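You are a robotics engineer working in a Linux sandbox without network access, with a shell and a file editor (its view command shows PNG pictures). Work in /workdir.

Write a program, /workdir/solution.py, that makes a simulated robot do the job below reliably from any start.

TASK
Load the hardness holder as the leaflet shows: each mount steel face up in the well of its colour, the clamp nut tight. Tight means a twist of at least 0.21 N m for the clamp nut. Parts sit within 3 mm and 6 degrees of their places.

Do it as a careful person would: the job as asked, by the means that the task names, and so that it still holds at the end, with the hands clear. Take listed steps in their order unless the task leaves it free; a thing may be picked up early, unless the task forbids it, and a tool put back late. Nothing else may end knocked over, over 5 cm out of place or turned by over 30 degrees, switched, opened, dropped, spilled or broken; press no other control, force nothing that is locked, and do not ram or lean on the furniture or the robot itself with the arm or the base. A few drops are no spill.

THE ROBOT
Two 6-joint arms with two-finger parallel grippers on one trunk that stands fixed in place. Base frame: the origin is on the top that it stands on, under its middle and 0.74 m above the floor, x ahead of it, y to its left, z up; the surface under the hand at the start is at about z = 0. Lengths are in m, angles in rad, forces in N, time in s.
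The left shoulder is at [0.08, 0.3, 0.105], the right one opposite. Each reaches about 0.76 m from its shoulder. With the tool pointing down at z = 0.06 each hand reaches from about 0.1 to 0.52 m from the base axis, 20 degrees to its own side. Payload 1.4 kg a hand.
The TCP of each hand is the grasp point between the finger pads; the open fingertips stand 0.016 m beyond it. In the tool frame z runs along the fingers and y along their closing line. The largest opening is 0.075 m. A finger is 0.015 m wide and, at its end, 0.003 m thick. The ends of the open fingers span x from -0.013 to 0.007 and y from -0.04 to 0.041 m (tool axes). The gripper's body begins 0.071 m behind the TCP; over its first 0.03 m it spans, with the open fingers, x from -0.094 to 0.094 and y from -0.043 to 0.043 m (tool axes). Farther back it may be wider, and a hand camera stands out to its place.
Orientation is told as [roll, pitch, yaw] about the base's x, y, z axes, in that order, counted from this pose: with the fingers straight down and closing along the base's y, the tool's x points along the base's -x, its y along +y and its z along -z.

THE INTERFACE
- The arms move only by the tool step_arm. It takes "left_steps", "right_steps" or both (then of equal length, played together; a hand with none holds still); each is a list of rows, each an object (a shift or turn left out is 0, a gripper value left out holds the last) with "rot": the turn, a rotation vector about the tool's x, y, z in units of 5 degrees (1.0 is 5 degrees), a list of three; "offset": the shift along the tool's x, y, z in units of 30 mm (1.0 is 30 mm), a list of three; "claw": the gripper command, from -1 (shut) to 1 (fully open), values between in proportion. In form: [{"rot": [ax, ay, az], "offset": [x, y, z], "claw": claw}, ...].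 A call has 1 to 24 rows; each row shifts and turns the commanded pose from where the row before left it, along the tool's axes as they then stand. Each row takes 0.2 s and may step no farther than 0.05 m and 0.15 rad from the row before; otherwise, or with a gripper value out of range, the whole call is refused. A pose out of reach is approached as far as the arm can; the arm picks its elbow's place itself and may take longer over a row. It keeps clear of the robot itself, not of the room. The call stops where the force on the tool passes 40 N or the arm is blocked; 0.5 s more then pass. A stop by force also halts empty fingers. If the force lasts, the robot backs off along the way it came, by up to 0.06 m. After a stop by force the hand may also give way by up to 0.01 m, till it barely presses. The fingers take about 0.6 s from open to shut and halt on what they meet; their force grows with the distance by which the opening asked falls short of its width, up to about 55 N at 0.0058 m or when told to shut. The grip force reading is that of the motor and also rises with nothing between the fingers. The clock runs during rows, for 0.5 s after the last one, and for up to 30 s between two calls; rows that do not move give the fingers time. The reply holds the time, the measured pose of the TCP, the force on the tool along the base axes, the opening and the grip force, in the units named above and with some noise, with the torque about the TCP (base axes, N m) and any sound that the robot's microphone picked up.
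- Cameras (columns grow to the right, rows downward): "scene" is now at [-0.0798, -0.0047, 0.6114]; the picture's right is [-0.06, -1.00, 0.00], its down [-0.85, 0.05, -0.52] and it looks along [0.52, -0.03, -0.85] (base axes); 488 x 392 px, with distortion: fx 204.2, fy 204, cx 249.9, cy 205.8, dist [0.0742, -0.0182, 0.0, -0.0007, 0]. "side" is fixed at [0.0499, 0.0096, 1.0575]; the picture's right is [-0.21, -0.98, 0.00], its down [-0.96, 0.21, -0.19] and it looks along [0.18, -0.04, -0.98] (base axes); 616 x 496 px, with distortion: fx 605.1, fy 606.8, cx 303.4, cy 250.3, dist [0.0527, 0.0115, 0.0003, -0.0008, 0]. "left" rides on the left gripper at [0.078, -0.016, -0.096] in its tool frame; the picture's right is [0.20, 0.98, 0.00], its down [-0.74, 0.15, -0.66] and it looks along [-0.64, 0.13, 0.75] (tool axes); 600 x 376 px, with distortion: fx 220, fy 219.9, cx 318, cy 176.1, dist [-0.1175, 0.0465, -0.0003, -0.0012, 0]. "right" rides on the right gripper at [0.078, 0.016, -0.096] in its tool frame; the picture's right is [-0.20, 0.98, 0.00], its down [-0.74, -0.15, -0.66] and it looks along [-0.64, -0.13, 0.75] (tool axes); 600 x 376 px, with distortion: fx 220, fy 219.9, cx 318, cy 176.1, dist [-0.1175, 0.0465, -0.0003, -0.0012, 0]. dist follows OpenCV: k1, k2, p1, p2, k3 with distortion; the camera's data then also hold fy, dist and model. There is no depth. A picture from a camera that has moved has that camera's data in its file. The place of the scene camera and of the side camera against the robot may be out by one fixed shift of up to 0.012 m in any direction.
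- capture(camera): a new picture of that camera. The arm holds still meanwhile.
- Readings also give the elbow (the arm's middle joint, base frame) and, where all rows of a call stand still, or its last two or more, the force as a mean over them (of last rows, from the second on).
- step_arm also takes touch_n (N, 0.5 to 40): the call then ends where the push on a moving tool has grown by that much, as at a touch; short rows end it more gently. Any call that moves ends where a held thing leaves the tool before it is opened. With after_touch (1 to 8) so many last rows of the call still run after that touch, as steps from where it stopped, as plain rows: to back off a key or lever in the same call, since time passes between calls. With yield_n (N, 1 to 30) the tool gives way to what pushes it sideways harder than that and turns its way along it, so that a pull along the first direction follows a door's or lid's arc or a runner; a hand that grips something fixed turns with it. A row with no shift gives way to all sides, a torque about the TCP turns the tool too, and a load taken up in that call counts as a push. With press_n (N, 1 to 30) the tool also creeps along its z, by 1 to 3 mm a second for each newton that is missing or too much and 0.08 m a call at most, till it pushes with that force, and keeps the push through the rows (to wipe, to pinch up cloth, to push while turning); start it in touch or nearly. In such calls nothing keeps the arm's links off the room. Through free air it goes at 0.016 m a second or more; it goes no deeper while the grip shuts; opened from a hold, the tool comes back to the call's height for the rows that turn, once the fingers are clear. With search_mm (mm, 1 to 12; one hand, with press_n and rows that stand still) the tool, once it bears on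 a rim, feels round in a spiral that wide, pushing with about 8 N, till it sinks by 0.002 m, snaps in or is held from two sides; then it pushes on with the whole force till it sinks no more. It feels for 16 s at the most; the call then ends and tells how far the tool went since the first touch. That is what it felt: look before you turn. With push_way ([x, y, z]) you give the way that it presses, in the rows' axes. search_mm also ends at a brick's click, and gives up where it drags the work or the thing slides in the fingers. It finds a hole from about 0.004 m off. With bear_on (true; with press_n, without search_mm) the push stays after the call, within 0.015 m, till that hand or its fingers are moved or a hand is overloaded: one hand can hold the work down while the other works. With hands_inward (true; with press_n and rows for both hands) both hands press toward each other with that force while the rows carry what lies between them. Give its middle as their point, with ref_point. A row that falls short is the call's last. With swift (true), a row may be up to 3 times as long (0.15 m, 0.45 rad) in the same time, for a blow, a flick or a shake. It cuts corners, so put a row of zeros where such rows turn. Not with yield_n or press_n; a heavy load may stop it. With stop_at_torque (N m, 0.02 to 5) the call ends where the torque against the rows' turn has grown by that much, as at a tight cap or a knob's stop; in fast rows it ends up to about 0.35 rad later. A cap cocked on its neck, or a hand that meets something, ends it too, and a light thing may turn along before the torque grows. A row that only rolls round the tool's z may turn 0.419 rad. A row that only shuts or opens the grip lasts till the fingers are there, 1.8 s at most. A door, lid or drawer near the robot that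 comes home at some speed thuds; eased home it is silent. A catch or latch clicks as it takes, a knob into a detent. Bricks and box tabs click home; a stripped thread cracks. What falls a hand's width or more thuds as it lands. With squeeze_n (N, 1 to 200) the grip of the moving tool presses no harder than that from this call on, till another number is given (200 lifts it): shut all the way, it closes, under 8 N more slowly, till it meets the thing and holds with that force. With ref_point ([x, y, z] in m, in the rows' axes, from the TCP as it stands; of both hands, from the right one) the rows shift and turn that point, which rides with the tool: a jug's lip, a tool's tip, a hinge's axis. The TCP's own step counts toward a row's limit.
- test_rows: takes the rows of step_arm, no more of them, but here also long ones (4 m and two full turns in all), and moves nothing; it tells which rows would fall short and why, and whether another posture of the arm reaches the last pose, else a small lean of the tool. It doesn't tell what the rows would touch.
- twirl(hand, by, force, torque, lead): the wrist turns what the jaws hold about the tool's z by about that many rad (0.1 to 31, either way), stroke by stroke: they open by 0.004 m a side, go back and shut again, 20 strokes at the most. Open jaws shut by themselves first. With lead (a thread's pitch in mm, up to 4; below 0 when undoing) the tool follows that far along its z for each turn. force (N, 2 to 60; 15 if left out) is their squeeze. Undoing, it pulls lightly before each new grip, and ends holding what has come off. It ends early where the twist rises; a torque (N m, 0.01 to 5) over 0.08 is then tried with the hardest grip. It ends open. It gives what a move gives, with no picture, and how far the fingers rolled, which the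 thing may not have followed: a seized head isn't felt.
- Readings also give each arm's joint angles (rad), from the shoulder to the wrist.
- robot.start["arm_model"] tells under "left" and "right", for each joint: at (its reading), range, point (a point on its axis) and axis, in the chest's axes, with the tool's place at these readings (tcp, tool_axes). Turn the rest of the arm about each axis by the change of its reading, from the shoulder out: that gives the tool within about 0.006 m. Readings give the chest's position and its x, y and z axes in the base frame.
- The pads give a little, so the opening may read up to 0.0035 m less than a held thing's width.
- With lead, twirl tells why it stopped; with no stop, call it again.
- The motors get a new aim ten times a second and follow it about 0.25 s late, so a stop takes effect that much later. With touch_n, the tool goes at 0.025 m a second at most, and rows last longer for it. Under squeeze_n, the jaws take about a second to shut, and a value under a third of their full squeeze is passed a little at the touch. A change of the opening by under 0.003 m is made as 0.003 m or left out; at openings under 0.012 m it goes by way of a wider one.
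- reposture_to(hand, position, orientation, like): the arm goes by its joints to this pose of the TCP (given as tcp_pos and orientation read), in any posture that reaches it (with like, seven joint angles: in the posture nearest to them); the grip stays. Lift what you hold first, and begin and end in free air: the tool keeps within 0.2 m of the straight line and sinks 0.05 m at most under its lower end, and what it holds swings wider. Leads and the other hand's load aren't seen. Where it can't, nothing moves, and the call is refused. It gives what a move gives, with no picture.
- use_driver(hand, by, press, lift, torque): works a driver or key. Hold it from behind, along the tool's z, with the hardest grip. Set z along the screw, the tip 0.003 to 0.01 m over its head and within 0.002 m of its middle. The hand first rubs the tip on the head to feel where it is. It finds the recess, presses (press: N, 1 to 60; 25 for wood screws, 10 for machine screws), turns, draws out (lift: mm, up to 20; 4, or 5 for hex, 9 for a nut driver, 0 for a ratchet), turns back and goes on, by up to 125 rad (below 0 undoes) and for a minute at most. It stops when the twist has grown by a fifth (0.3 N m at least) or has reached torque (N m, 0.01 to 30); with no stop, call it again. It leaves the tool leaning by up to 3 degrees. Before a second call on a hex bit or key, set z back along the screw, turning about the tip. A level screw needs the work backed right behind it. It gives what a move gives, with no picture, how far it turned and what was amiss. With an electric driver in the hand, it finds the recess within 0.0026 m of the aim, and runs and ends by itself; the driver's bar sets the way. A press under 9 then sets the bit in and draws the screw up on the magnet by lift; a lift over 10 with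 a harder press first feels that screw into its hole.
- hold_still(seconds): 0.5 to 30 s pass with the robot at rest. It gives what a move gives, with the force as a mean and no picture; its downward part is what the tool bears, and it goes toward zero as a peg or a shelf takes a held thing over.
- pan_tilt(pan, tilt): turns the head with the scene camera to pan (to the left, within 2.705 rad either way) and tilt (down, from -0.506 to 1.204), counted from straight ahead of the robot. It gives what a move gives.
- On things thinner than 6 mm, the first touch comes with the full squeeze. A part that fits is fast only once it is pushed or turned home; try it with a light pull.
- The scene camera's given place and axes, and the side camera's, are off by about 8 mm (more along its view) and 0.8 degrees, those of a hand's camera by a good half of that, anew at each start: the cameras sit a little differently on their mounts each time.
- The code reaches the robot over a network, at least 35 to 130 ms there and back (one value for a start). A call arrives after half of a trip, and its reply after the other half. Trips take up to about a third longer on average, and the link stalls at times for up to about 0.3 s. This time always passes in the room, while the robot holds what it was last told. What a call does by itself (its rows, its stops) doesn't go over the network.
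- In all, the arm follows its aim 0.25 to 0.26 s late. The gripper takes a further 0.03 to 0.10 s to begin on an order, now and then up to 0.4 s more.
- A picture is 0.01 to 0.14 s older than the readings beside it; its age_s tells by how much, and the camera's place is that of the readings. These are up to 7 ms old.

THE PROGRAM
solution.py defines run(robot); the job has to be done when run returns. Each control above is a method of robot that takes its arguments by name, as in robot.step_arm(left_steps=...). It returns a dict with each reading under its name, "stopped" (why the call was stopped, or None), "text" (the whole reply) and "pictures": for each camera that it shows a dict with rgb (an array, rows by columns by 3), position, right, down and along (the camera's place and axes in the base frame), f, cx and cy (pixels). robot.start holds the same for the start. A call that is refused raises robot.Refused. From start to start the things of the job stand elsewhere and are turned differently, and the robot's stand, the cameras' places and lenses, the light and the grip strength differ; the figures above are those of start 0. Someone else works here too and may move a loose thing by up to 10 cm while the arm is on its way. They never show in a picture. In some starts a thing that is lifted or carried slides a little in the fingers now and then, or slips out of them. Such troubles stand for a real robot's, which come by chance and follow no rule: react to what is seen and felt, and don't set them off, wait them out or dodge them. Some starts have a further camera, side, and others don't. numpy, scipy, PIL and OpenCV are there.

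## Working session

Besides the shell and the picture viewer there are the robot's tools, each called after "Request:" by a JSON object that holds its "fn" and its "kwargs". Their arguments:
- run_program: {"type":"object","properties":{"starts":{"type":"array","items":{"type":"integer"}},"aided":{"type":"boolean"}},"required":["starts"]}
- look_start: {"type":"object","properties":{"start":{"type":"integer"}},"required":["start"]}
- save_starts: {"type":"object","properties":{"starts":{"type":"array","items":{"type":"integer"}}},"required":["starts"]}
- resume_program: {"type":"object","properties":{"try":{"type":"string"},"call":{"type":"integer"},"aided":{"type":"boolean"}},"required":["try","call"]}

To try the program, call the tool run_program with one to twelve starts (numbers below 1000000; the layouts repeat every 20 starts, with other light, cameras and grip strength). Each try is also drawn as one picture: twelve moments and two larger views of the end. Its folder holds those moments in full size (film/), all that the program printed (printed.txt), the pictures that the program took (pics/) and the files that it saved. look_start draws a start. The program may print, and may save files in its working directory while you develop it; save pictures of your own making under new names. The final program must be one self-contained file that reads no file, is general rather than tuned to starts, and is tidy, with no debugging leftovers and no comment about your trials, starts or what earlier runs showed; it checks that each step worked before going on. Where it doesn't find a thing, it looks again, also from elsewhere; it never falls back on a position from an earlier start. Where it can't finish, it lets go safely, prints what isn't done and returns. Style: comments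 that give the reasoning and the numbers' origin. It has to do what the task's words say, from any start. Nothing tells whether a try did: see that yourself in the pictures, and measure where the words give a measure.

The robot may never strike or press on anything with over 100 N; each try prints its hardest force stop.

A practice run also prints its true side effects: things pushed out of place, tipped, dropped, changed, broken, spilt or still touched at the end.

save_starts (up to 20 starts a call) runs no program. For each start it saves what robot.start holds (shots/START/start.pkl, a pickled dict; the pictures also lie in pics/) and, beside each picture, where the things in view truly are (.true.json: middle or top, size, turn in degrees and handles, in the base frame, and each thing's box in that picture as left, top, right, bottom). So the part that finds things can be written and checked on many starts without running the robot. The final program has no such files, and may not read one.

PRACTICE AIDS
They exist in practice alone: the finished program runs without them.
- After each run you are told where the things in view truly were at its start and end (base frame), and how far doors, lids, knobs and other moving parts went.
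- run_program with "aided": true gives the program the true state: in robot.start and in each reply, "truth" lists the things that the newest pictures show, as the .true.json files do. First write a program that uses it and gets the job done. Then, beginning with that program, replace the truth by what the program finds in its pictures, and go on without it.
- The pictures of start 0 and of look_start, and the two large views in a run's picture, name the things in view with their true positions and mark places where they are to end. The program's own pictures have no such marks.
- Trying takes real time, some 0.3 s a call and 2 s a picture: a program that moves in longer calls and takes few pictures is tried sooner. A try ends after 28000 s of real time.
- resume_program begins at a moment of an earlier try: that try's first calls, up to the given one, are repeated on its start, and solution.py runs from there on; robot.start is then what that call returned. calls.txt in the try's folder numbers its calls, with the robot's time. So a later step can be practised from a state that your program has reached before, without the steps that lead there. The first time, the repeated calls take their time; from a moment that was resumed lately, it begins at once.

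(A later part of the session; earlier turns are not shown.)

```bash
cd /workdir && cat src/d_arm.py
```

```text
# ------------------------------------------------------------------------------------------------
# An arm that knows where its fingers truly are
# ------------------------------------------------------------------------------------------------

WIDEST = .075
PINCH = np.array([0, 0, .011])      # the spot on the pads that is to meet a part
# The right hand's camera as specified (columns: right, down, along); the left is its mirror image.
CAMERA_PLACE = np.array([.078, .016, -.096])
CAMERA_AXES = np.array([[-.2030, .9792, 0], [-.7386, -.1530, -.6566], [-.6429, -.1332, .7543]]).T
# Corners of the two fingers, as x, y outwards from the pad, z. In order: tip, two kinks and root
# of the outer front edge; both ends of the back edge; both ends of the inner front edge.
FINGERS = 1e-3 * np.array([
    [[6.5, 2.4, 14.6], [6.7, 7.3, -13.7], [6.7, 24.7, -55.5], [8.4, 23.6, -62.1],
     [-10.3, -.3, 8.3], [-48., 1.4, -41.6], [6.3, -.7, 11.8], [6.1, 3.5, -62.1]],
    [[6.6, 2.5, 14.6], [6.6, 7.4, -13.2], [6.2, 23.2, -50.2], [4.7, 24.8, -62.9],
     [-6.9, -.1, 12.], [-51.3, 2.2, -38.1], [4.5, .4, 15.], [5.5, 4.5, -62.]]])
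# The finger's cross-sections for clearance, as z, back x, thickness.
FINGER_SECTIONS = 1e-3 * np.array([[15, -5, 3], [8, -10, 4], [0, -16, 5], [-10, -24, 7],
                                   [-20, -32, 10], [-31, -40, 15], [-42, -49, 20], [-60, -52, 25]])
# The hand as balls (x, y, z, radius), sized to agree with what test_rows calls meeting the body.
HAND_BALLS = np.array([[0, .03, 0, .011], [0, -.03, 0, .011], [-.02, .04, -.05, .026],
                       [-.02, -.04, -.05, .026], [-.038, .029, -.085, .058],
                       [-.038, -.029, -.085, .058], [.07, 0, -.11, .033], [-.044, 0, -.166, .035],
                       [-.044, 0, -.24, .055]])

# A joint stays behind its aim by about this much (rad) when moving up or down; refined as it moves.
JOINT_LAG = 1e-3 * np.array([[7, 20, 21, 24, 19, 15], [-7, -24, -21, -25, -19, -15]])
BACKLASH = .0022
# The unknowns of an arm's error model and their spread: joint zeros, sag per load at joints 2 to 5,
# shift of the base, shift and turn of the tool, and a rest that changes from posture to posture.
ZEROS, SAG, BASE, TOOL, TOOL_TURN, REST = (
    slice(*ends) for ends in itertools.pairwise((0, 6, 10, 13, 16, 19, 25)))
ERROR_SPREAD = 1e-3 * np.array([20, 25, 25, 50, 50, 50, 1.5, 3, 8, 8, 10, 10, 5, 1, 1, 1, 5, 5, 5,
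                                2, 3, 3, 6, 6, 6])
USUAL_SAG = 1e-3 * np.array([1, 3, 12, 12])


class Interrupted(Exception):
    """A move ended early, so the step that it belonged to has to begin again."""


@functools.lru_cache(64)
def gripper_points(gap):
    """Points on the fingers, and on the body and the camera behind them, in the tool's frame."""
    fingers = [(x, side * (gap / 2 + out), z) for z, back, thick in FINGER_SECTIONS
               for side in (1, -1) for x, out in [(.007, 0), (back, 0)]
               + [(x, thick) for x in np.linspace(.007, back, 2 + int(-back / .012))]]
    body = [(x, y, z) for x, wide in ((-.094, .043), (-.045, .062), (0, .062), (.045, .043),
                                      (.094, .043))
            for y in (-wide, 0, wide) for z in (-.071, -.11)]
    return np.array(fingers), np.array(body)


def as_rows(p, R):
    """The rows of step_arm that lead through these poses."""
    shifts = apply(transposed(R[:-1]), p[1:] - p[:-1]) / .03
    turns = rotation_vector(transposed(R[:-1]) @ R[1:]) / np.radians(5)
    return [{'offset': shift.tolist(), 'rot': rot.tolist()} for shift, rot in zip(shifts, turns)]


class Arm:
    """One arm with its gripper and camera. Postures q are joint readings; poses are true ones."""

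    def __init__(self, robot, hand, world, origin, heading):
        self.robot, self.hand, self.world, self.side = robot, hand, world, SIDE[hand]
        self.shoulder = np.array([.06, .3 * self.side, .105])    # in the robot's frame
        self.heading, self.foot = heading.T, heading.T @ (self.shoulder - origin)
        self.lag, self.play, self.q = JOINT_LAG.copy(), np.zeros(6), None
        self.read(robot.start)
        self.aim, self.in_step = self.q.copy(), True    # the commanded posture, and if it is sure
        self.barred = []                    # postures that the robot has refused
        self.held = self.grip = None        # the part in the fingers and its pose in the tool
        self.taken_at = None                # its place in the tool as first measured
        self.anchored = False
        # The readings are nearly right in the start posture, whatever the joints' zeros are.
        tip, _, places, axes = chain(self.q)
        spread = np.diag(ERROR_SPREAD)
        spread[BASE, ZEROS] = -self.heading @ np.cross(axes, tip - places).T * ERROR_SPREAD[ZEROS]
        self.errors, self.covariance = np.zeros(len(spread)), spread @ spread.T
        self.errors[SAG] = USUAL_SAG
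        self.errors[BASE] = self.heading @ tip + self.foot - self.pose()[0]
        self.q_seen = self.q
        mirror = np.diag([1, -self.side, 1])
        self.camera_place = mirror @ CAMERA_PLACE
        self.camera_axes = Rotation.from_matrix(
            mirror @ CAMERA_AXES @ np.diag([-self.side, 1, 1])).as_matrix()
        # A picture tells where the tool was read when it was taken, through the nominal mount.
        view, (tip, R) = View(robot.start['pictures'][hand]), chain(self.q)[:2]
        self.nominal = (self.camera_place, view.R.T @ R,
                        view.p - R @ self.camera_place - tip - self.shoulder)

    # -- the error model --

    def read(self, reply):
        def reading(name):
            return np.array(reply[self.hand + '_' + name], float)

        self.note(reading('tcp_pos'),
                  Rotation.from_euler('xyz', reading('orientation')).as_matrix() @ DOWN)
        self.gap, self.reply = float(reading('finger_gap')), reply
        self.force, self.torque = reading('contact_force'), reading('torque')

    def note(self, p, R):
        """Take in a reading of the tool's pose, given in the robot's frame."""
        q = inverse(p - self.shoulder, R)[0]
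        if self.q is not None:
            self.play = np.clip(self.play + (q - self.q) / BACKLASH, -1, 1)
        self.q = q

    def offsets(self, errors, torques, play):
        """True joint angles less their readings."""
        return (errors[ZEROS] + errors[REST] + np.r_[0, errors[SAG], 0] * torques
                - BACKLASH * play)

    def pose(self, q=None, errors=None, torques=None):
        """The tool's true pose, now or in other postures."""
        q, play = (self.q, self.play) if q is None else (q, 0)
        errors = self.errors if errors is None else errors
        torques = gravity_torques(q) if torques is None else torques
        p, R = chain(q + self.offsets(errors, torques, play))[:2]
        return ((p + R @ errors[TOOL]) @ self.heading.T + self.foot + errors[BASE],
                self.heading @ R @ rotation(errors[TOOL_TURN]))

    def solve(self, p, R):
        """Postures for true tool poses, and how far (about rad) each keeps from the limits."""
        R = self.heading.T @ R @ rotation(-self.errors[TOOL_TURN])
        p = (p - self.foot - self.errors[BASE]) @ self.heading - R @ self.errors[TOOL]
        q, spare = inverse(p, R)
        q = q - self.offsets(self.errors, gravity_torques(q), 0)
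        return q, np.minimum(joint_margin(q), 20 * (spare - .006))

    # -- seeing --

    def finger_corners(self):
        return (FINGERS + [0, self.gap / 2, 0]) * [[[1, -self.side, 1]], [[1, self.side, 1]]]

    def calibrate_camera(self, picture):
        """Find how the camera sits on the gripper, from the outline of the open fingers."""
        view = View(picture)
        edges = np.vstack([line(corners[a], corners[b], count, ends=ends)
                           for corners in self.finger_corners()
                           for a, b, count, ends in ((1, 0, 8, (.05, .9)), (2, 1, 10, (.1, .9)),
                                                     (3, 2, 3, (.2, .8)), (4, 5, 14, (.05, .9)),
                                                     (6, 4, 3, (.15, .85)))])
        view.p, view.R = self.camera_place, self.camera_axes
        # The mount is off by up to 12 mm, which is many pixels so near: try all shifts first.
        shifts = np.array(list(itertools.product(np.arange(-.014, .0141, .002), repeat=3)))
        pixels, normals = view.project(edges[:, :3] - shifts[:, None]), view.normals(edges)[1]
        soft = cv2.GaussianBlur(view.image, (0, 0), 1.2)
        slope = np.linalg.norm(view.sample(pixels + normals, soft)
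                               - view.sample(pixels - normals, soft), axis=-1)
        shift = shifts[(slope / (slope + 12)).mean(1).argmax()]

        def model(z):
            view.p = self.camera_place + .005 * z[:3]
            view.R = self.camera_axes @ rotation(.005 * z[3:])
            return edges

        Fit(view, model, 6, (4, 3, 2, 2), start=np.r_[shift / .005, 0, 0, 0])
        self.camera_place, self.camera_axes = view.p, view.R

    def mask_gripper(self, view):
        view.p, view.R = self.camera_place, self.camera_axes
        for corners in self.finger_corners():
            back_root = corners[5] * [1, 1, 0] + [0, 0, -.07]
            for faces in (corners[[0, 1, 4, 5, 6, 7]], [*corners[[1, 2, 3, 5, 7]], back_root]):
                outline = cv2.convexHull(view.project(np.array(faces)).round().astype(np.int32))
                cv2.fillConvexPoly(view.mask, outline, 1)
        view.mask[int(view.project(np.array([-.05, 0, -.045]))[1]):] = 1
        view.mask = cv2.dilate(view.mask, np.ones((7, 7)))

    def look(self):
        """Take a picture, and let holder and board in it correct the arm's error model."""
        view = View(self.robot.capture(camera=self.hand)['pictures'][self.hand])
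        place, axes, shift = self.nominal
        self.note(view.p - view.R @ axes @ place - shift, view.R @ axes)
        self.mask_gripper(view)
        # The rest error is forgotten over a move of about 0.3 rad, and a little at every picture.
        fade = np.ones(len(self.errors))
        fade[REST] = .9 * np.exp(-np.linalg.norm(self.q - self.q_seen) / .3)
        self.errors, self.q_seen = self.errors * fade, self.q
        self.covariance = (self.covariance * np.outer(fade, fade)
                           + np.diag((1 - fade ** 2 + 1e-5) * ERROR_SPREAD ** 2))
        spread, torques = np.linalg.cholesky(self.covariance), gravity_torques(self.q)

        def place_camera(z):
            p, R = self.pose(errors=self.errors + spread @ z, torques=torques)
            view.p, view.R = p + R @ self.camera_place, R @ self.camera_axes

        def model(z):
            place_camera(z)
            return edges

        def usable(points):
            near = np.linalg.norm(points - view.p, axis=1) < .5
            hidden = self.world.hidden(view.p, points)
            if cover.seated:
                hidden &= (points[:, 2] < COVER_SEAT - .001) | self.world.hidden(view.p, points, [cover])
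            return view.shows(points) & near & ~hidden

        start, reaches = np.zeros(len(spread)), (5, 3, 2, 2)
        place_camera(start)
        self.carry_along()
        edges, cover = fixture_edges(view.p), self.world.cover
        if cover.seated:        # it hides the rings, but stud and pins hold it to about 0.5 mm
            edges = np.vstack([edges, moved(outline(cover, cover.R.T @ (view.p - cover.p)),
                                            cover.p, cover.R)])
        if not self.anchored:
            start, reaches = self.first_guess(view, place_camera), (8, 6, 4, 3, 2, 2)
        fit = Fit(view, model, len(spread), reaches, usable, start)
        if fit.support < .75:       # near things may lie further off than the search has reached
            wide = Fit(view, model, len(spread), (16, 11, 7, 4, 3, 2, 2), usable, start)
            fit = wide if wide.support > fit.support + .05 else fit
        view.trusted = fit.support > .45 and fit.used > (30 if self.anchored else 200)
        view.fit = fit  #D
        if view.trusted:
            self.errors = self.errors + spread @ fit.z
            self.covariance = spread @ np.linalg.solve(fit.information, spread.T)
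            self.anchored = True
        place_camera(np.zeros(len(spread)))
        self.carry_along()
        return view

    def first_guess(self, view, place_camera):
        """At first the camera may be off by 7 degrees: start from the pattern of the rings."""
        middles = find_rings(view, (-.16, -.16), (.16, .16), np.radians(range(-12, 13, 3)), 3)[0]
        pixels = view.project(middles)
        pattern = np.array([WELLS[name] for name in BRIGHT_RINGS])

        def miss(z):
            place_camera(z)
            return (view.project(pattern) - pixels).ravel() / 2     # good to about 2 px

        z = np.zeros(len(self.errors))
        for _ in range(5):
            now = miss(z)
            J = np.stack([(miss(z + 1e-3 * e) - now) * 1e3 for e in np.eye(len(z))], 1)
            z = z - np.linalg.solve(J.T @ J + np.eye(len(z)), J.T @ now + z)
        return z

    def carry_along(self):
        if self.held:
            p, R = self.pose()
            self.held.p, self.held.R = p + R @ self.grip[0], R @ self.grip[1]

    # -- moving --

    def rows_to(self, aim, stride):
        """Rows that take the commanded pose to this posture, straight in the joints."""
        for count in itertools.count(1):
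            rows = as_rows(*chain(np.linspace(self.aim, aim, count + 1))[:2])
            if all(.03 * np.linalg.norm(row['offset']) < stride
                   and np.radians(5) * np.linalg.norm(row['rot']) < .145 for row in rows):
                self.aim = aim
                return rows

    def send(self, rows, gap=None, **options):
        if gap is not None:
            rows = [dict(row, claw=float(np.clip(2 * gap / WIDEST - 1, -1, 1))) for row in rows]
        for first in range(0, len(rows), 24):
            reply = self.robot.step_arm(**{self.hand + '_steps': rows[first:first + 24]}, **options)
            self.read(reply)
            self.carry_along()
            if self.held and self.gap < 2 * self.held.radius - .008:
                self.held.forget()
                self.held, self.aim, self.in_step = None, self.q, False
                raise Interrupted('a part has slipped out of the fingers')
            if reply['stopped'] or 'out of reach' in reply['text']:
                self.aim, self.in_step = self.q, False
                if not reply['stopped']:
                    self.barred.append(self.q)
                raise Interrupted(reply['stopped'] or 'out of reach')

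    def follow(self, postures, stride=.035, gap=None, free=True, rest=2):
        """Go through these postures, leading each joint by what friction will hold it back.

        `stride` is the longest row, which sets the speed. In `free` air the lags are learnt anew.
        """
        rows, q, lead = [], self.q, self.aim - self.q
        travelled = np.zeros(6)
        for posture in postures:
            step = posture - q
            moving = np.abs(step) > .0012
            new_lead = np.where(moving, np.where(step > 0, self.lag[0], self.lag[1]), lead)
            # Wind the joints up first, so that they all set off together.
            if np.abs(new_lead - lead).max() > .01:
                rows += self.rows_to(q + lead + .9 * (new_lead - lead), .045)
            q, lead = np.where(moving, posture, q), new_lead
            travelled = np.where(moving, step + travelled * (travelled * step > 0), travelled)
            rows += self.rows_to(q + lead, stride)
        self.send(rows + [{}] * rest, gap)
        if free:
            for j in np.flatnonzero(np.abs(travelled) > .003):
                way = int(travelled[j] < 0)
                seen = np.clip(self.aim[j] - self.q[j] - JOINT_LAG[way, j], -.02, .02)
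                self.lag[way, j] += .6 * (JOINT_LAG[way, j] + seen - self.lag[way, j])

    def glide(self, p, R, **options):
        """Move the tool to a pose near by, along a straight line."""
        p0, R0 = self.pose()
        count = 1 + int(np.linalg.norm(p - p0) / .03)
        turned = rotation_vector(R0.T @ R)
        shares = np.arange(1, count + 1) / count
        q = self.solve(p0 + shares[:, None] * (p - p0),
                       R0 @ Rotation.from_rotvec(shares[:, None] * turned).as_matrix())[0]
        self.follow(self.past_backlash(q), **options)

    def past_backlash(self, q):
        """The readings at which the links truly stand as in these postures, coming from here."""
        q = q + BACKLASH * np.clip((q - self.q) / BACKLASH + self.play, -1, 1)
        return np.clip(q, JOINT_LOW, JOINT_HIGH)

    def roll(self, angle):
        """Turn the commanded pose about the tool's z, which leaves the joints' leads as they are."""
        p, R = chain(self.aim)[:2]
        self.send(self.rows_to(inverse(p, R @ turn(2, angle))[0], .045) + [{}] * 3)

    def set_fingers(self, gap, **options):
        self.send([{}] * 3, gap, **options)

    def own_clearance(self, q):
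        """Roughly how far postures keep the hand from the robot, which refuses to touch itself."""
        p, R, places, _ = chain(q)
        balls = p[..., None, :] + HAND_BALLS[:, :3] @ transposed(R) + self.shoulder
        other = self.shoulder * [1, -1, 1]
        rods = [(self.shoulder * [1, 1, 0], self.shoulder, .044), (other - UP, other + UP, .06),
                (places[..., 1:2, :] + self.shoulder, places[..., 2:3, :] + self.shoulder, .038),
                ([-.03, 0, 0], [-.03, 0, .055], .065), ([-.03, 0, 0], [-.1, 0, .6], .05)]
        clear = np.inf
        for a, b, radius in rods:
            along, offset = np.subtract(b, a), balls - a
            share = np.clip((offset * along).sum(-1) / (along ** 2).sum(-1), 0, 1)
            clear = np.minimum(clear, np.linalg.norm(offset - share[..., None] * along, axis=-1)
                               - radius - HAND_BALLS[:, 3])
        clear = clear.min(-1)
        for barred in self.barred:
            clear = np.minimum(clear, .12 * np.linalg.norm(q - barred, axis=-1) - .026)
        return clear

    def clearances(self, q, gap, but=(), load=None):
        """For postures, the room of the fingers and of the rest of the hand; then over the cloth.

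        `load` gives further points that ride with the tool, and `but` names parts to leave out.
        """
        p, R = self.pose(q)
        fingers, body = gripper_points(gap)
        if load is not None:
            body = np.vstack([body, load])
        fingers, body = (p[..., None, :] + points @ transposed(R) for points in (fingers, body))
        return ([self.world.clearance(points, but).min(-1) for points in (fingers, body)],
                [over_clutter(points).min(-1) for points in (fingers, body)])

    def allows(self, postures):
        """Ask the robot about a way that comes near its own body."""
        way = np.vstack([self.aim, postures])
        samples = np.vstack([np.linspace(a, b, 24 // len(postures) + 1)[1:]
                             for a, b in zip(way, way[1:])])
        if self.own_clearance(samples).min() > .04:
            return True
        rows = as_rows(*chain(np.vstack([self.aim, samples]))[:2])
        return 'fall short' not in self.robot.test_rows(**{self.hand + '_steps': rows})['text']

    def resync(self):
        """Name the commanded pose outright. Rows are relative, so the count of it can go astray.

        It does after a stop, also one of the other arm; the lags then take up part of the error.
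        """
        self.lag -= (self.lag - JOINT_LAG).mean(0)
        p, R = self.pose()
        aim = np.clip(self.solve(p + .005 * UP, R)[0], JOINT_LOW, JOINT_HIGH)
        p, R = chain(aim)[:2]
        # If that is refused, the measured pose is the best guess.
        with contextlib.suppress(self.robot.Refused):
            self.read(self.robot.reposture_to(
                hand=self.hand, position=list(p + self.shoulder),
                orientation=list(Rotation.from_matrix(R @ DOWN).as_euler('xyz')),
                like=list(self.reply[self.hand + '_joint angles'])))
            self.aim = aim
        self.in_step = True

    def load(self):
        """Points on the rim of the held part, in the tool's frame."""
        if not self.held:
            return None
        rims = [circle([0, 0, z - height / 2], radius, 8 if radius < .02 else 24)
                for z, radius, height in self.held.solids]
        return moved(np.vstack(rims), *self.grip)[:, :3]

    def travel(self, *descent, gap=None, beyond=()):
        """Go up, across at the lowest height that is clear, and down through the given postures.

        The robot has to allow the postures `beyond` as well, which are to follow.
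        """
        p, R = self.pose(np.array([self.q, descent[0]]))
        load, wide = self.load(), max(self.gap, gap or 0)
        hand = np.vstack([*gripper_points(wide)] + ([load] if self.held else []))
        bottom = (p[:, None] + hand @ transposed(R))[..., 2].min(1)
        ways = []
        # 55 mm passes over a standing pin even where nobody knew of one. Swinging out by way of a
        # wider circle keeps the turning hand off the arm's own foot.
        for out, level in itertools.product((0, .06, .12), (.055, .075, .095, .12, .15, .18)):
            lifted = p + np.maximum(level - bottom, 0)[:, None] * UP
            start, end = self.solve(lifted, R)[0]
            wider = self.solve(lifted + out * unit((p - self.foot) * [1, 1, 0]), R)[0]
            way = np.clip([start, *wider[:2 * (out > 0)], end], JOINT_LOW, JOINT_HIGH)
            samples = np.vstack([np.linspace(a, b, 14) for a, b in zip(way, way[1:])])
            room, clutter = self.clearances(samples, wide, [self.held], load)
            clear = np.min([*room, *np.add(clutter, .02), self.own_clearance(samples)], 0)
            # The ends are given, so their want of room counts only by its share of the way.
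            cramped = np.maximum(.025 - clear, 0)
            ways.append((cramped.max() + cramped.mean() + .03 * level + .03 * out, way))
            if not cramped.any():
                break
        for _, way in sorted(ways, key=lambda entry: entry[0])[:6]:
            if self.allows([*way, *descent, *beyond]):
                return self.follow([*way, *descent], stride=.03 if self.held else .045, gap=gap)
        self.barred.append([*descent, *beyond][-1])
        raise Interrupted('the robot would meet itself')
```

```bash
cd /workdir && sed -n 313,336p runs/021_start115/out.txt | cut -c1-260
```

```text
521 plan second (56.1 335.5 17.8 T26 y0) q4.2  true(50 338 17 T0 y-122) left cost 3.0 yaw 308 pitch 8 FINAL [-66.   0.  39.] T0
523   pick second (54.4 335.1 17.8 T25 y-0) q1.0  true(50 338 17 T0 y-122) fix 0.53/86 err [  4.   -0.  -35.6]
525   pick second (55.0 335.9 18.0 T26 y0) q1.0  true(50 338 17 T0 y-122) fix 0.69/24 err [  3.4   0.9 -15.9]
527   pick second (56.2 334.3 18.7 T28 y1) q1.0  true(50 338 17 T0 y-122) fix 0.33/11 err [2.6 1.  1.7]
529   pick second (57.0 334.9 18.5 T28 y1) q1.0  true(50 338 17 T0 y-122) fix 0.43/14 err [ 0.6  0.2 -1.6]
531   pick second (57.3 334.4 18.8 T30 y1) q1.0  true(50 338 17 T0 y-122) fix 0.55/15 err [ 1.   0.8 -0.3]
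533   shut 10.6
534   feel second (57.8 334.6 18.9 T30 y1) q1.0  true(53 341 19 T11 y-124) fix 0.92/14 sup 0.00 grip [-6.4 -0.  19.2] [33.3 -0.9] gap 10.6 F [ 3.   0.8 -0.2]
536   feel second (57.8 335.1 49.2 T30 y1) q1.0  true(54 340 50 T11 y-124) fix 0.86/29 sup 0.00 grip [-6.4 -0.  19.2] [33.3 -0.9] gap 10.6 F [-0.2 -0.9 -1.7]
536 put second (57.8 335.1 49.2 T30 y1) q1.0  true(54 340 50 T11 y-124) left cost 1.9 yaw 0 pitch 0 FINAL [-66.   0.  39.] T0
538   feel second (-71.3 -1.2 61.8 T1 y88) q1.0  true(-77 -5 66 T29 y-38) fix 0.88/221 sup 0.00 grip [-6.4 -0.  19.2] [33.3 -0.9] gap 10.6 F [-1.6 -0.1  0.7]
541   feel second (-66.4 1.5 52.1 T0 y90) q1.0  true(-72 -3 57 T28 y-36) fix 0.89/225 sup 0.00 grip [-6.4 -0.  19.2] [33.3 -0.9] gap 10.6 F [-0.4  0.4  1.4]
543   feel second (-65.2 0.7 47.9 T0 y90) q1.0  true(-71 -4 52 T28 y-36) fix 0.89/226 sup 0.00 grip [-6.4 -0.  19.2] [33.3 -0.9] gap 10.6 F [ 0.  -0.6  1.9]
543   lined up 1.2 yaw 0.0
547   feel second (-67.7 -0.3 53.2 T0 y90) q1.0  true(-73 -5 58 T29 y-36) fix 0.89/224 sup 0.00 grip [-6.4 -0.  19.2] [33.3 -0.9] gap 10.6 F [-0.1 -0.6  1.1]
549   feel second (-66.0 0.5 47.1 T0 y90) q1.0  true(-72 -4 52 T29 y-36) fix 0.88/220 sup 0.00 grip [-6.4 -0.  19.2] [33.3 -0.9] gap 10.6 F [ 0.2 -0.1  0.8]
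549   lined up 0.6 yaw 0.2
551   feel second (-67.5 -0.6 42.2 T1 y90) q1.0  true(-73 -5 47 T30 y-36) fix 0.89/219 sup 0.00 grip [-6.4 -0.  19.2] [33.3 -0.9] gap 10.6 F [-0.4  0.4  2.3]
553   feel second (-67.9 -1.2 42.2 T1 y91) q1.0  true(-74 -6 47 T30 y-35) fix 0.89/215 sup 0.00 grip [-6.4 -0.  19.2] [33.3 -0.9] gap 10.6 F [0.4 0.7 4.3]
556   check 0.56 15 [-0.1  0.1  0. ]
556 SEATED second (-66.1 0.1 39.0 T0 y91) q1.0  true(-66 2 36 T90 y41)
561 inspect window (52.9 -282.8 19.8 T0 y69) q3.2  true(53 -282 20 T0 y68)
561 plan window (52.9 -282.8 19.8 T0 y69) q3.2 inferred true(53 -282 20 T0 y68) right cost 0.2 yaw 339 pitch -8 FINAL [ 0.  0. 52.] T0
564   pick window (53.0 -284.2 19.8 T0 y68) q1.0 inferred true(53 -282 20 T0 y68) fix 0.87/37 err [ -5.4   2.4 -34. ]
```

```bash
cd /workdir && awk '$1>=340' runs/021_start106/out.txt | cut -c1-230 | head -120
```

```text
340   check 0.94 28 [ 0.1 -0.   0. ]
340 SEATED green (46.9 27.0 32.0 T0 y0) q1.0 seen true(47 27 32 T0 y1)
340 review green (46.9 27.0 32.0 T0 y0) q1.0 seen true(47 27 32 T0 y1) [1.4 1.4 1.4]
340   check 0.80 28 [ 0.3 -0.1 -0. ]
340 SEATED blue (0.3 53.9 32.0 T0 y0) q1.0 seen true(0 54 32 T0 y1)
340 review blue (0.3 53.9 32.0 T0 y0) q1.0 seen true(0 54 32 T0 y1) [1.1 1.1 1.1]
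340   check 0.91 19 [ 0.1 -0.5 -0. ]
340 SEATED yellow (-46.6 26.5 32.0 T0 y1) q1.0 seen true(-47 27 32 T0 y0)
340 review yellow (-46.6 26.5 32.0 T0 y1) q1.0 seen true(-47 27 32 T0 y0) [2.1 0.1 0.1]
340   check 0.65 30 [ 0.2 -0.  -0. ]
340 SEATED white (-46.5 -27.0 32.0 T0 y-0) q1.0 seen true(-46 -27 32 T0 y0)
340 review white (-46.5 -27.0 32.0 T0 y-0) q1.0 seen true(-46 -27 32 T0 y0) [-1.  1.]
340   check 0.62 30 [-0.4 -0.9  0.2]
340 SEATED black (-0.4 -54.9 32.2 T0 y-0) q1.0 seen true(0 -54 32 T0 y0)
340 review black (-0.4 -54.9 32.2 T0 y-0) q1.0 seen true(0 -54 32 T0 y0) [-0.1 -0.1  0.9]
340   check 0.91 30 [-0.1 -0.  -0. ]
340 SEATED red (46.6 -27.0 32.0 T0 y-1) q1.0 seen true(47 -26 32 T0 y-2)
340 review red (46.6 -27.0 32.0 T0 y-1) q1.0 seen true(47 -26 32 T0 y-2) [-1.3 -2.3 -1.3]
340 plan first (110.9 -72.4 27.0 T0 y0) q3.3  true(111 -72 27 T0 y154) right cost 0.0 yaw 315 pitch 0 FINAL [66.  0. 39.] T0
342   pick first (110.7 -72.3 27.0 T0 y0) q1.0  true(111 -72 27 T0 y154) fix 0.76/166 err [  2.8   2.3 -39.7]
344   pick first (111.0 -71.9 27.0 T0 y0) q1.0  true(111 -72 27 T0 y154) fix 0.79/160 err [  2.4   0.2 -17.8]
346   pick first (111.0 -71.9 27.0 T0 y0) q1.0  true(111 -72 27 T0 y154) fix 0.76/142 err [-0.3 -0.7  0.8]
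348   shut 10.6
349   feel first (110.6 -72.7 27.0 T0 y-0) q1.0  true(111 -73 27 T0 y153) fix 0.75/139 sup 0.98 grip [ 0.   0.  18.9] [-0.   0.1] gap 10.6 F [-0.2  1.1  3.2]
351   feel first (110.7 -72.2 53.9 T0 y0) q1.0  true(111 -72 54 T0 y153) fix 0.79/159 sup 0.97 grip [-0.2 -0.  18.9] [-0.   0.1] gap 10.6 F [ 0.   0.4 -2.2]
351 put first (110.7 -72.2 53.9 T0 y0) q1.0  true(111 -72 54 T0 y153) right cost 0.0 yaw 0 pitch 0 FINAL [66.  0. 39.] T0
351 DROP first (110.7 -72.2 53.9 T0 y0) q1.0  true(111 -72 54 T0 y153) row 3 of 8
352 INTERRUPTED a part has slipped out of the fingers
356 seek first (106.0 -58.3 27.0 T0 y0) q0.0  true(106 -58 27 T0 y156)
358 inspect first (105.5 -59.1 27.0 T0 y0) q3.6  true(106 -58 27 T0 y156)
358 plan first (105.5 -59.1 27.0 T0 y0) q3.6 inferred true(106 -58 27 T0 y156) right cost 0.0 yaw 60 pitch 0 FINAL [66.  0. 39.] T0
360   pick first (106.0 -58.8 27.0 T0 y0) q1.0 inferred true(106 -58 27 T0 y156) fix 0.92/287 err [  1.2   0.3 -37.2]
362   pick first (106.0 -58.7 26.9 T0 y0) q1.0 inferred true(106 -58 27 T0 y156) fix 0.92/270 err [  0.4  -0.3 -18.2]
364   pick first (106.1 -58.6 26.9 T0 y0) q1.0 inferred true(106 -58 27 T0 y156) fix 0.91/244 err [ 1.4  0.6 -0.7]
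366   shut 10.6
367   feel first (106.2 -58.1 27.1 T0 y-0) q1.0 inferred true(106 -58 27 T0 y157) fix 0.89/242 sup 0.95 grip [-1.3 -0.  20.4] [-0.  -0.1] gap 10.6 F [ 0.7 -0.1  5.2]
369   feel first (105.5 -58.4 52.7 T0 y0) q1.0 inferred true(105 -59 43 T1 y160) fix 0.93/282 sup 0.42 grip [-1.2 -0.1 20.4] [-0.  -0.1] gap 10.6 F [ 0.   0.3 -2.2]
369 put first (105.5 -58.4 52.7 T0 y0) q1.0 inferred true(105 -59 43 T1 y160) right cost 0.0 yaw 0 pitch 0 FINAL [66.  0. 39.] T0
371   feel first (70.1 -7.6 61.3 T1 y14) q1.0 inferred true(70 -8 51 T1 y174) fix 0.94/288 sup 0.51 grip [-1.4  0.1 20.3] [-0.  -0.1] gap 10.6 F [-0.8 -0.2  0.9]
374   feel first (66.8 -4.3 56.9 T1 y15) q1.0 inferred true(67 -4 47 T1 y175) fix 0.93/278 sup 0.46 grip [-1.  -0.4 20.4] [-0.  -0.1] gap 10.6 F [ 2.7 -0.2  7.8]
376   feel first (66.3 0.0 56.0 T1 y15) q1.0 inferred true(66 -2 47 T9 y175) fix 0.90/279 sup 0.31 grip [-1.  -0.4 20.4] [-0.  -0.1] gap 10.6 F [ 0.8  1.9 11.8]
376   lined up 0.6 yaw 0.4
378   feel first (68.2 15.0 47.5 T4 y16) q1.0 inferred true(67 7 41 T32 y177) fix 0.86/271 sup 0.41 grip [-1.3  0.  20.4] [-0.  -0.1] gap 10.6 F [ 0.6  1.1 11. ]
378   STUCK
382   feel first (67.7 0.0 52.9 T0 y15) q1.0 inferred true(66 -9 47 T36 y177) fix 0.92/273 sup 0.42 grip [-1.4  0.2 20.3] [-0.  -0.1] gap 10.6 F [-2.  -2.5 -0.2]
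384   feel first (67.6 -0.0 52.6 T1 y15) q1.0 inferred true(66 -9 47 T36 y177) fix 0.91/272 sup 0.41 grip [-1.5  0.2 20.3] [-0.  -0.1] gap 10.6 F [3.1 2.6 4.4]
384   lined up 1.8 yaw 0.2
388   feel first (70.5 2.7 48.8 T1 y15) q1.0 inferred true(68 -8 46 T49 y-179) fix 0.89/274 sup 0.51 grip [-1.3  0.  20.5] [-0.  -0.1] gap 10.6 F [1.8 0.5 0.6]
390   feel first (70.5 3.1 48.3 T1 y15) q1.0 inferred true(68 -8 45 T49 y-179) fix 0.90/276 sup 0.48 grip [-1.4  0.1 20.5] [-0.  -0.1] gap 10.6 F [2.5 2.1 5.3]
390   lined up 5.8 yaw 0.1
394   feel first (60.4 -5.7 55.7 T1 y14) q1.0 inferred true(57 -18 55 T62 y-172) fix 0.93/278 sup 0.49 grip [-1.5 -0.1 20.1] [-0.  -0.1] gap 10.6 F [-0.5  0.5  3.7]
396   feel first (62.8 -3.1 48.5 T1 y15) q1.0 inferred true(59 -17 51 T78 y-152) fix 0.91/266 sup 0.34 grip [-1.5 -0.1 20.1] [-0.  -0.1] gap 10.6 F [-0.1  0.5  5. ]
396   lined up 4.7 yaw -0.2
402   feel first (65.8 -2.1 52.1 T0 y15) q1.0 inferred true(62 -16 55 T78 y-153) fix 0.91/268 sup 0.31 grip [-1.5 -0.1 20.1] [-0.  -0.1] gap 10.6 F [-0.3 -0.5 -0.2]
404   feel first (65.0 -2.1 48.0 T0 y15) q1.0 inferred true(61 -16 51 T78 y-151) fix 0.91/263 sup 0.35 grip [-1.5 -0.1 20.1] [-0.  -0.1] gap 10.6 F [1.3 0.4 4.3]
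404   lined up 2.5 yaw 0.1
408   feel first (66.0 -2.2 50.2 T0 y15) q1.0 inferred true(62 -16 53 T78 y-152) fix 0.91/268 sup 0.34 grip [-1.5 -0.1 20.1] [-0.  -0.1] gap 10.6 F [3.2 2.2 0. ]
410   feel first (66.3 -0.5 49.5 T0 y15) q1.0 inferred true(62 -14 52 T78 y-153) fix 0.90/268 sup 0.33 grip [-1.5 -0.1 20.1] [-0.  -0.1] gap 10.6 F [-0.9 -0.9  1.3]
410   lined up 0.6 yaw -0.0
412   feel first (66.8 0.7 44.8 T1 y15) q1.0 inferred true(63 -13 49 T85 y-129) fix 0.89/260 sup 0.30 grip [-1.5 -0.1 20.1] [-0.  -0.1] gap 10.6 F [1.4 1.8 5. ]
412   STUCK
416   feel first (67.5 -1.8 55.0 T0 y14) q1.0 inferred true(63 -15 60 T86 y-128) fix 0.92/276 sup 0.45 grip [-1.1 -0.  20.4] [-0.  -0.1] gap 10.6 F [ 0.6 -0.5  1.1]
418   feel first (63.4 -1.4 45.9 T0 y15) q1.0 inferred true(60 -15 51 T86 y-125) fix 0.91/262 sup 0.25 grip [-1.1 -0.  20.4] [-0.  -0.1] gap 10.6 F [ 0.5 -0.6  1.2]
418   lined up 3.1 yaw 0.3
422   feel first (68.0 -2.1 54.6 T0 y15) q1.0 inferred true(64 -16 59 T86 y-127) fix 0.92/274 sup 0.40 grip [-1.3 -0.2 20.3] [-0.  -0.1] gap 10.6 F [3.6 1.8 0.2]
424   feel first (65.0 -0.6 47.5 T0 y15) q1.0 inferred true(61 -14 52 T86 y-125) fix 0.91/263 sup 0.19 grip [-1.3 -0.2 20.3] [-0.  -0.1] gap 10.6 F [-0.4  0.   1.8]
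424   lined up 1.3 yaw 0.2
426   feel first (64.3 -1.5 42.8 T0 y15) q1.0 inferred true(60 -15 48 T88 y-116) fix 0.87/257 sup 0.42 grip [-1.1 -0.2 20.4] [-0.  -0.1] gap 10.6 F [0.2 0.6 5.3]
428   feel first (64.3 -0.8 41.5 T0 y15) q1.0 inferred true(60 -15 48 T91 y-103) fix 0.89/254 sup 0.47 grip [-1.3 -0.1 20.3] [-0.  -0.1] gap 10.6 F [1.1 0.7 7.1]
431   check 0.36 34 [-0.1 -0.1 -0. ]
433   check 0.28 36 [-0.   0.1  0. ]
435   check 0.23 36 [-0.  -0.1  0. ]
437 seek first ?
439 seek first ?
441 seek first ?
441 cross (array([-36.7,  13.4,  46. ]), np.float64(0.07188935254029497))
443 seek first ?
445 seek first ?
447 seek first ?
447 cross (array([-30.2,  17.3,  47. ]), np.float64(0.15105963300834513))
449 seek first ?
451 seek first ?
453 seek first ?
453 cross (array([-90.5, -97.3,  16. ]), np.float64(0.13943855074536574))
455 search ['first guide pin']
457 search ['first guide pin']
459 search ['first guide pin']
462 search ['first guide pin']
465 search ['first guide pin']
467 search ['first guide pin']
469 search ['first guide pin']
472 search ['first guide pin']
478 search ['first guide pin']
483 search ['first guide pin']
485 search ['first guide pin']
487 search ['first guide pin']
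489 search ['first guide pin']
492 inspect first (-22.7 -453.8 6.0 T90 y-140) q0.0  true(184 3 6 T90 y90)
494 inspect first (-22.7 -453.8 6.0 T90 y-140) q0.0  true(184 3 6 T90 y90)
496 inspect first ?
498 seek first ?
500 seek first ?
502 seek first ?
502 cross False
504 seek first ?
506 seek first ?
508 seek first ?
508 cross (array([-45.3,  36.7,  59. ]), np.float64(0.13729239794185963))
510 seek first ?
512 seek first ?
514 seek first (185.1 3.6 6.0 T90 y91) q0.0  true(184 3 6 T90 y90)
516 inspect first (184.4 2.3 6.0 T90 y86) q2.5  true(184 3 6 T90 y90)
516 plan first (184.4 2.3 6.0 T90 y86) q2.5 inferred true(184 3 6 T90 y90) none
516 GAVE UP there is no way to take the first guide pin
516 plan second (79.8 282.6 27.0 T0 y0) q5.3  true(79 282 27 T0 y82) left cost 0.2 yaw 15 pitch -8 FINAL [-66.   0.  39.] T0
520   pick second (78.8 282.5 26.9 T0 y0) q1.0  true(79 282 27 T0 y82) fix 0.96/68 err [ -7.4  -0.4 -34.3]
522   pick second (78.9 282.3 26.9 T0 y0) q1.0  true(79 282 27 T0 y82) fix 0.95/65 err [ -3.3   2.4 -18.7]
524   pick second (79.1 282.6 26.8 T0 y0) q1.0  true(79 282 27 T0 y82) fix 0.96/63 err [0.1 0.2 0. ]
526   shut 10.6
527   feel second (79.4 282.9 26.8 T0 y0) q1.0  true(79 282 27 T0 y82) fix 0.97/66 sup 0.98 grip [ 0.6  0.3 20.5] [-7.8  0.2] gap 10.6 F [1.7 0.5 6.3]
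```

```bash
cd /workdir && cat sh.py; cat t31.py; cat vs.py; cat src/b_vision.py
```

```text
import sys,cv2,numpy as np
from replay import loadlog,rgb
from mont import montage
def pics(run,ns,cols=3,scale=1,crop=None,path='v/a.png'):
    L={e[1]:e for e in loadlog(run) if e[0]=='capture'}
    ims=[rgb(L[n]) for n in ns if n in L];lab=[n for n in ns if n in L]
    if crop: ims=[im[crop[0]:crop[1],crop[2]:crop[3]] for im in ims]
    montage(ims,cols,path,scale,lab)
if __name__=='__main__':
    a=sys.argv
    if len(a)>3: pics(a[1],eval(a[2]),int(a[3]),2,eval(a[4]) if len(a)>4 else (20,230,170,440))
    else: pics(a[1],eval(a[2]))
"""replay the grip measurements of logged runs with the current lib"""
import sys,glob,collections,multiprocessing as mp
from vs import *
import lib as S
class A:
    def pose(s): return s.tool
def seqs(run):
    R=Run(run);ns=sorted(R.V);out=[];cur=[]
    for n in ns:
        h=R.V[n]['held']
        if h and cur and R.V[cur[-1]]['held']==h: cur.append(n)
        else:
            if cur: out.append(cur)
            cur=[n] if h else []
    return R,out
def one(run):
    R,Q=seqs(run);rows=[]
    for q in Q[:24]:
        a=A();part=None
        for k,n in enumerate(q[:16]):
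            v=R.view(n);a.tool=p,T=v.tool;a.world=v.world;h=v.held
            if part is None:
                a.grip=(T.T@(h.p-p),T.T@h.R);a.taken_at=None;steel='seen'
            h.p,h.R=p+T@a.grip[0],T@a.grip[1];h.steel=steel;a.held=part=h
            S.measure_grip(v,a)
            c,t=R.true(n,h)
            if c is None: continue
            rows.append((run,n,h.kind,k,(h.p-c)*1e3,np.degrees(S.tilt(h.R)),t['tilt'],a.last_fit.support,np.linalg.norm(h.p[:2])<.075))
    return rows
if __name__=='__main__':
    runs=[r[5:] for r in sorted(glob.glob('runs/019_*')+glob.glob('runs/020_*')) if not r.endswith(('63','72'))]
    with mp.Pool(2) as P: rows=sum(P.map(one,runs),[])
    pickle.dump(rows,open('v/t31.pkl','wb'));D=collections.defaultdict(list);np.set_printoptions(precision=2)
    for r in rows:
        if r[8]: D[r[2],r[3]>6].append(np.r_[r[4],abs(r[5]-min(r[6],180-r[6]))])
    for k in sorted(D):
        E=np.array(D[k]);h=np.hypot(E[:,0],E[:,1]);print(k,len(E),'xy rms %.2f >1.5: %.3f'%(np.sqrt(np.mean(np.minimum(h,3)**2)),np.mean(h>1.5)),'z %.2f+-%.2f >2.5: %.3f'%(E[:,2].mean(),E[:,2].std(),np.mean(abs(E[:,2])>2.5)),'tilt>5: %d'%(E[:,3]>5).sum())
"""views of a logged job run, with masks, worlds and truth"""
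import pickle,numpy as np,cv2
from replay import *
import lib as S
np.set_printoptions(precision=1,suppress=True,linewidth=200)
NAMES=dict(mount='polished mount',pin='guide pin',cover='window cover',washer='clamp washer',nut='clamp nut')
class Run:
    def __init__(s,run):
        s.L=loadlog(run);s.V=pickle.load(open(f'/workdir/runs/{run}/views.pkl','rb'));s.caps={e[1]:e for e in s.L if e[0]=='capture'}
        h=[t['centre'] for e in s.L for t in (e[-1].get('truth') or []) if t['name']=='holder base'];s.H=np.array(h[0])*[1,1,0] if h else None
    def view(s,n):
        v=s.V[n];e=s.caps[n];pic=dict(e[3]['pictures'][v['hand']],rgb=rgb(e));w=S.View(pic);w.rgb=pic['rgb']
        a=S.Arm.__new__(S.Arm);a.side=S.SIDE[v['hand']];a.gap=v['gap'];a.camera_place,a.camera_axes=v['cam'];a.mask_gripper(w)
        w.p,w.R,w.trusted,w.n,w.tool=v['p'],v['R'],v['trusted'],n,v['tool'];w.world=S.World();w.held=None
        for p in w.world.parts:
            p.p,p.R,p.seated=v['parts'][p.name]
            if p.name==v['held']: w.held=p
        return w
    def true(s,n,part,p=None):
        T=s.caps[n][3].get('truth') or [];c=[(np.array(t['centre'])-s.H,t) for t in T if t['name']==NAMES[part.kind]]
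        return min(c,key=lambda c:np.linalg.norm(c[0]-(part.p if p is None else p))) if c else (None,None)
def draw(v,pts,c,size=80,k=5):
    u=np.round(v.project(c));im=cv2.resize(cv2.getRectSubPix(v.rgb,(size+1,size+1),tuple(map(float,u))),None,fx=k,fy=k,interpolation=cv2.INTER_CUBIC)
    for x,ok in zip(v.project(pts),v.shows(pts)): cv2.circle(im,tuple(np.round((x-u+size/2+.5)*k-.5).astype(int).tolist()),1,(255,0,255) if ok else (0,255,255),-1)
    return im
# ------------------------------------------------------------------------------------------------
# Fitting known edges to pictures
# ------------------------------------------------------------------------------------------------
# An edge model is an array of rows: point (3), tangent (3), and the colour step (3) that is met on
# crossing from the tangent's left to its right as the camera sees it. A step of zero means "any".

ANY = (0, 0, 0)


def arc(centre, radius, angles, step=ANY):
    c, s = np.cos(angles), np.sin(angles)
    return np.c_[centre + radius * np.c_[c, s, 0 * c], -s, c, 0 * c, np.tile(step, (len(c), 1))]


def circle(centre, radius, count, step=ANY):
    return arc(centre, radius, np.arange(count) * 2 * np.pi / count, step)


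def line(a, b, count, step=ANY, ends=(.05, .95)):
    along = np.subtract(b, a)
    return np.c_[a + np.linspace(*ends, count)[:, None] * along,
                 np.tile([*unit(along), *step], (count, 1))]


def moved(edges, p, R):
    return np.c_[edges[:, :3] @ R.T + p, edges[:, 3:6] @ R.T, edges[:, 6:]]


class View:
    """A picture with its lens, its camera's pose (p, R) and a mask of what the gripper hides."""

    def __init__(self, picture):
        self.image = cv2.GaussianBlur(picture['rgb'].astype(np.float32), (0, 0), .7)
        self.size = np.array(self.image.shape[1::-1])
        self.focal = np.array([picture['f'], picture.get('fy', picture['f'])], float)
        self.centre = np.array([picture['cx'], picture['cy']], float)
        self.dist = np.array(picture.get('dist', np.zeros(5)), float)
        self.p = np.array(picture['position'], float)
        axes = np.array([picture['right'], picture['down'], picture['along']]).T
        self.R = Rotation.from_matrix(axes).as_matrix()
        self.mask = np.zeros(self.image.shape[:2], np.uint8)

    def project(self, points):
        local = (points - self.p) @ self.R
        xy = np.clip(local[..., :2] / np.maximum(local[..., 2:], 1e-3), -3, 3)
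        x, y = xy[..., 0], xy[..., 1]
        k1, k2, p1, p2, k3 = self.dist
        r2 = x * x + y * y
        radial = 1 + r2 * (k1 + r2 * (k2 + r2 * k3))
        return self.centre + self.focal * np.stack(
            [x * radial + 2 * p1 * x * y + p2 * (r2 + 2 * x * x),
             y * radial + p1 * (r2 + 2 * y * y) + 2 * p2 * x * y], -1)

    def sample(self, pixels, image=None):
        pixels = np.clip(pixels, -9, 9999).astype(np.float32)
        return cv2.remap(self.image if image is None else image, pixels[..., 0], pixels[..., 1],
                         cv2.INTER_LINEAR, borderMode=cv2.BORDER_REPLICATE)

    def open_at(self, pixels, border=3):
        """Which pixels lie in the picture and are not masked."""
        inside = ((pixels > border) & (pixels < self.size - 1 - border)).all(-1)
        column, row = np.moveaxis(np.clip(pixels + .5, 0, self.size - 1).astype(int), -1, 0)
        return inside & (self.mask[row, column] == 0)

    def shows(self, points, border=3):
        return self.open_at(self.project(points), border) & ((points - self.p) @ self.R[:, 2] > .02)

    def normals(self, edges):
        pixels = self.project(edges[:, :3])
        along = unit(self.project(edges[:, :3] + 1e-4 * edges[:, 3:6]) - pixels)
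        return pixels, np.c_[-along[:, 1], along[:, 0]]

    def plan_view(self, low, high, z, pitch):
        """The picture redrawn on the level plane z: the grid's points and their colours."""
        x, y = np.meshgrid(*[np.arange(a, b, pitch) for a, b in zip(low, high)], indexing='ij')
        points = np.stack([x, y, np.full(x.shape, z)], -1)
        return points, self.sample(self.project(points))

    def find_edges(self, pixels, normals, steps, reach):
        """Offset (px) along each normal to the likeliest edge within reach, and its strength."""
        offsets = np.arange(-reach - 1, reach + 1.01, .5)
        strips = self.sample(pixels[:, None] + offsets[:, None] * normals[:, None])
        change = strips[:, 2:] - strips[:, :-2]
        slope = np.where(steps.any(1)[:, None], np.einsum('ijk,ik->ij', change, unit(steps)),
                         np.linalg.norm(change, axis=2))
        before, here, after = slope[:, :-2], slope[:, 1:-1], slope[:, 2:]
        offsets = offsets[2:-2]
        merit = ((here >= before) & (here > after) & (here > 0)) * np.sqrt(np.abs(here)) \
            * np.exp(-.5 * (offsets / reach) ** 2)
        best = np.arange(len(pixels)), merit.argmax(1)
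        a, b, c = before[best], here[best], after[best]
        peak = offsets[best[1]] + .25 * np.clip((a - c) / (a - 2 * b + c - 1e-6), -1, 1)
        return peak, np.where(merit.max(1) > 0, b, 0)


class Fit:
    """Robust Gauss-Newton fit of an edge model to a picture.

    model(z) gives the edges for parameters z, which are scaled to a unit normal prior; it may move
    the view's camera as well. usable(points) tells which points can be seen. The search narrows
    through the given reaches (px). Afterwards `support` is the share of usable points that lie on
    an edge, and the camera stands where model(self.z) puts it.
    """

    def __init__(self, view, model, count, reaches, usable=None, start=None):
        self.z = np.zeros(count) if start is None else start
        self.information, self.support, self.used = np.eye(count), 0., 0
        for reach in reaches:
            edges = model(self.z)
            seen = (usable or view.shows)(edges[:, :3])
            self.used, self.in_view = seen.sum(), seen.mean()
            if self.used < 6:
                self.support = 0.
                return
            pixels, normals = view.normals(edges[seen])
            offset, strength = view.find_edges(pixels, normals, edges[seen, 6:], reach)
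            J = np.stack([((view.project(model(self.z + 1e-3 * e)[seen, :3]) - pixels)
                           * normals).sum(1) * 1e3 for e in np.eye(count)], 1)
            # Picture grain makes steps of up to about 3 grey levels a pixel; 10 is a clear edge.
            trust = (strength > 3) * strength ** 2 / (strength ** 2 + 100)
            change = np.zeros(count)
            for scale in reach * np.array([.6, .4, .25, .25]):
                miss = offset - J @ change
                weight = trust / (1 + (miss / scale) ** 2) ** 2
                self.information = J.T @ (J * weight[:, None]) + np.eye(count)
                change += np.linalg.solve(self.information,
                                          J.T @ (weight * miss) - change - self.z)
            self.z = self.z + change
            self.support = np.mean(np.exp(-.5 * ((offset - J @ change) / .8) ** 2)
                                   * np.clip((strength - 2) / 5, 0, 1))
        model(self.z)
```

```bash
cd /workdir && awk '$1>=415' runs/021_start113/out.txt | cut -c1-230 | head -90
```

```text
416   pick clamp (37.3 249.6 18.4 T0 y0) q1.0  true(37 249 18 T0 y151) fix 0.93/78 err [ 0.2 -0.2  1.4]
418   shut 34.8
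419   feel clamp (37.4 249.3 18.4 T0 y-0) q1.0  true(37 249 18 T0 y151) fix 0.94/78 sup 0.78 grip [ 0.8  0.  12.3] [-15.9   0.1] gap 34.8 F [-1.2  0.7  4.7]
421   feel clamp (37.3 249.4 51.4 T0 y0) q1.0  true(37 249 51 T0 y151) fix 0.94/82 sup 0.81 grip [ 1.   0.1 12.1] [-15.9   0.1] gap 34.8 F [ 1.1  0.4 -3.1]
421 put clamp (37.3 249.4 51.4 T0 y0) q1.0  true(37 249 51 T0 y151) left cost 0.4 yaw 0 pitch 0 FINAL [ 0.  0. 83.] T0
421 DROP clamp (37.3 249.4 51.4 T0 y0) q1.0  true(37 249 51 T0 y151) row 16 of 22
422 INTERRUPTED a part has slipped out of the fingers
426   check 0.28 42 [-0.  -0.2 -0. ]
428   check 0.26 46 [ 0.1 -0.1  0. ]
430 seek clamp ?
432 seek clamp ?
434 seek clamp ?
434 cross (array([ 4.1, 52.2, 55.3]), np.float64(0.607173940899158))
434 plan clamp (4.1 52.2 55.3 T0 y0) q1.0 inferred true(6 52 54 T25 y27) right cost 0.6 yaw 60 pitch -8 FINAL [ 0.  0. 83.] T0
448   shut 35.9
449   feel clamp (4.7 52.4 55.7 T0 y0) q1.0 inferred true(5 52 54 T25 y27) fix 0.86/224 sup 0.42 grip [-3.4 -0.2 12.1] [-7.1  0. ] gap 35.9 F [ 3.3  4.8 -0.2]
451   feel clamp (5.0 52.9 85.4 T0 y-0) q1.0 inferred true(6 53 84 T25 y27) fix 0.90/240 sup 0.39 grip [-3.  -0.3 12.4] [-7.1  0. ] gap 35.9 F [-2.4 -4.2 -2.5]
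451 put clamp (5.0 52.9 85.4 T0 y-0) q1.0 inferred true(6 53 84 T25 y27) right cost 0.3 yaw 0 pitch 0 FINAL [ 0.  0. 83.] T0
453   feel clamp (7.5 -2.0 99.7 T29 y-16) q1.0 inferred true(6 -5 103 T26 y11) fix 0.89/275 sup 0.55 grip [-5.7 -0.2 17.6] [21.6  0. ] gap 35.9 F [0.3 0.7 0.9]
456   feel clamp (80.9 104.3 58.9 T58 y-16) q1.0 inferred true(85 109 54 T23 y13) fix 0.85/127 sup 0.63 grip [ 1.6 -0.8  8.1] [40.4  0. ] gap 35.9 F [-1.7 -2.4 -1.5]
457 INTERRUPTED a part has slipped out of the fingers
461 seek clamp ?
463 seek clamp (84.1 119.7 27.5 T90 y-45) q0.0  true(87 116 27 T90 y-87)
465 inspect clamp (87.2 115.7 27.5 T90 y-48) q3.2  true(87 116 27 T90 y-87)
465 plan clamp (87.2 115.7 27.5 T90 y-48) q3.2 inferred true(87 116 27 T90 y-87) none
465 GAVE UP there is no way to take the clamp nut
467 inspect clamp (84.0 119.3 27.5 T90 y-48) q3.1 inferred true(87 116 27 T90 y-87)
467 plan clamp (84.0 119.3 27.5 T90 y-48) q3.1 inferred true(87 116 27 T90 y-87) none
467 GAVE UP there is no way to take the clamp nut
469 inspect clamp (83.9 119.6 27.5 T90 y-49) q3.0 inferred true(87 116 27 T90 y-87)
469 plan clamp (83.9 119.6 27.5 T90 y-49) q3.0 inferred true(87 116 27 T90 y-87) right cost 14.1 yaw -49 pitch 32 relay [ -55. -140.   21.] T18
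472   pick clamp (83.6 119.6 27.5 T90 y-49) q1.0 inferred true(87 116 27 T90 y-87) fix 0.82/182 err [ 17.2  -1.6 -28.9]
472 INTERRUPTED things are not as they were seen before
472 plan clamp (83.6 119.6 27.5 T90 y-49) q1.0 inferred true(87 116 27 T90 y-87) none
472 GAVE UP there is no way to take the clamp nut
Stopped: there is no way to take the clamp nut.
Not done: the clamp nut is not in its place; the clamp nut is not tight.
```

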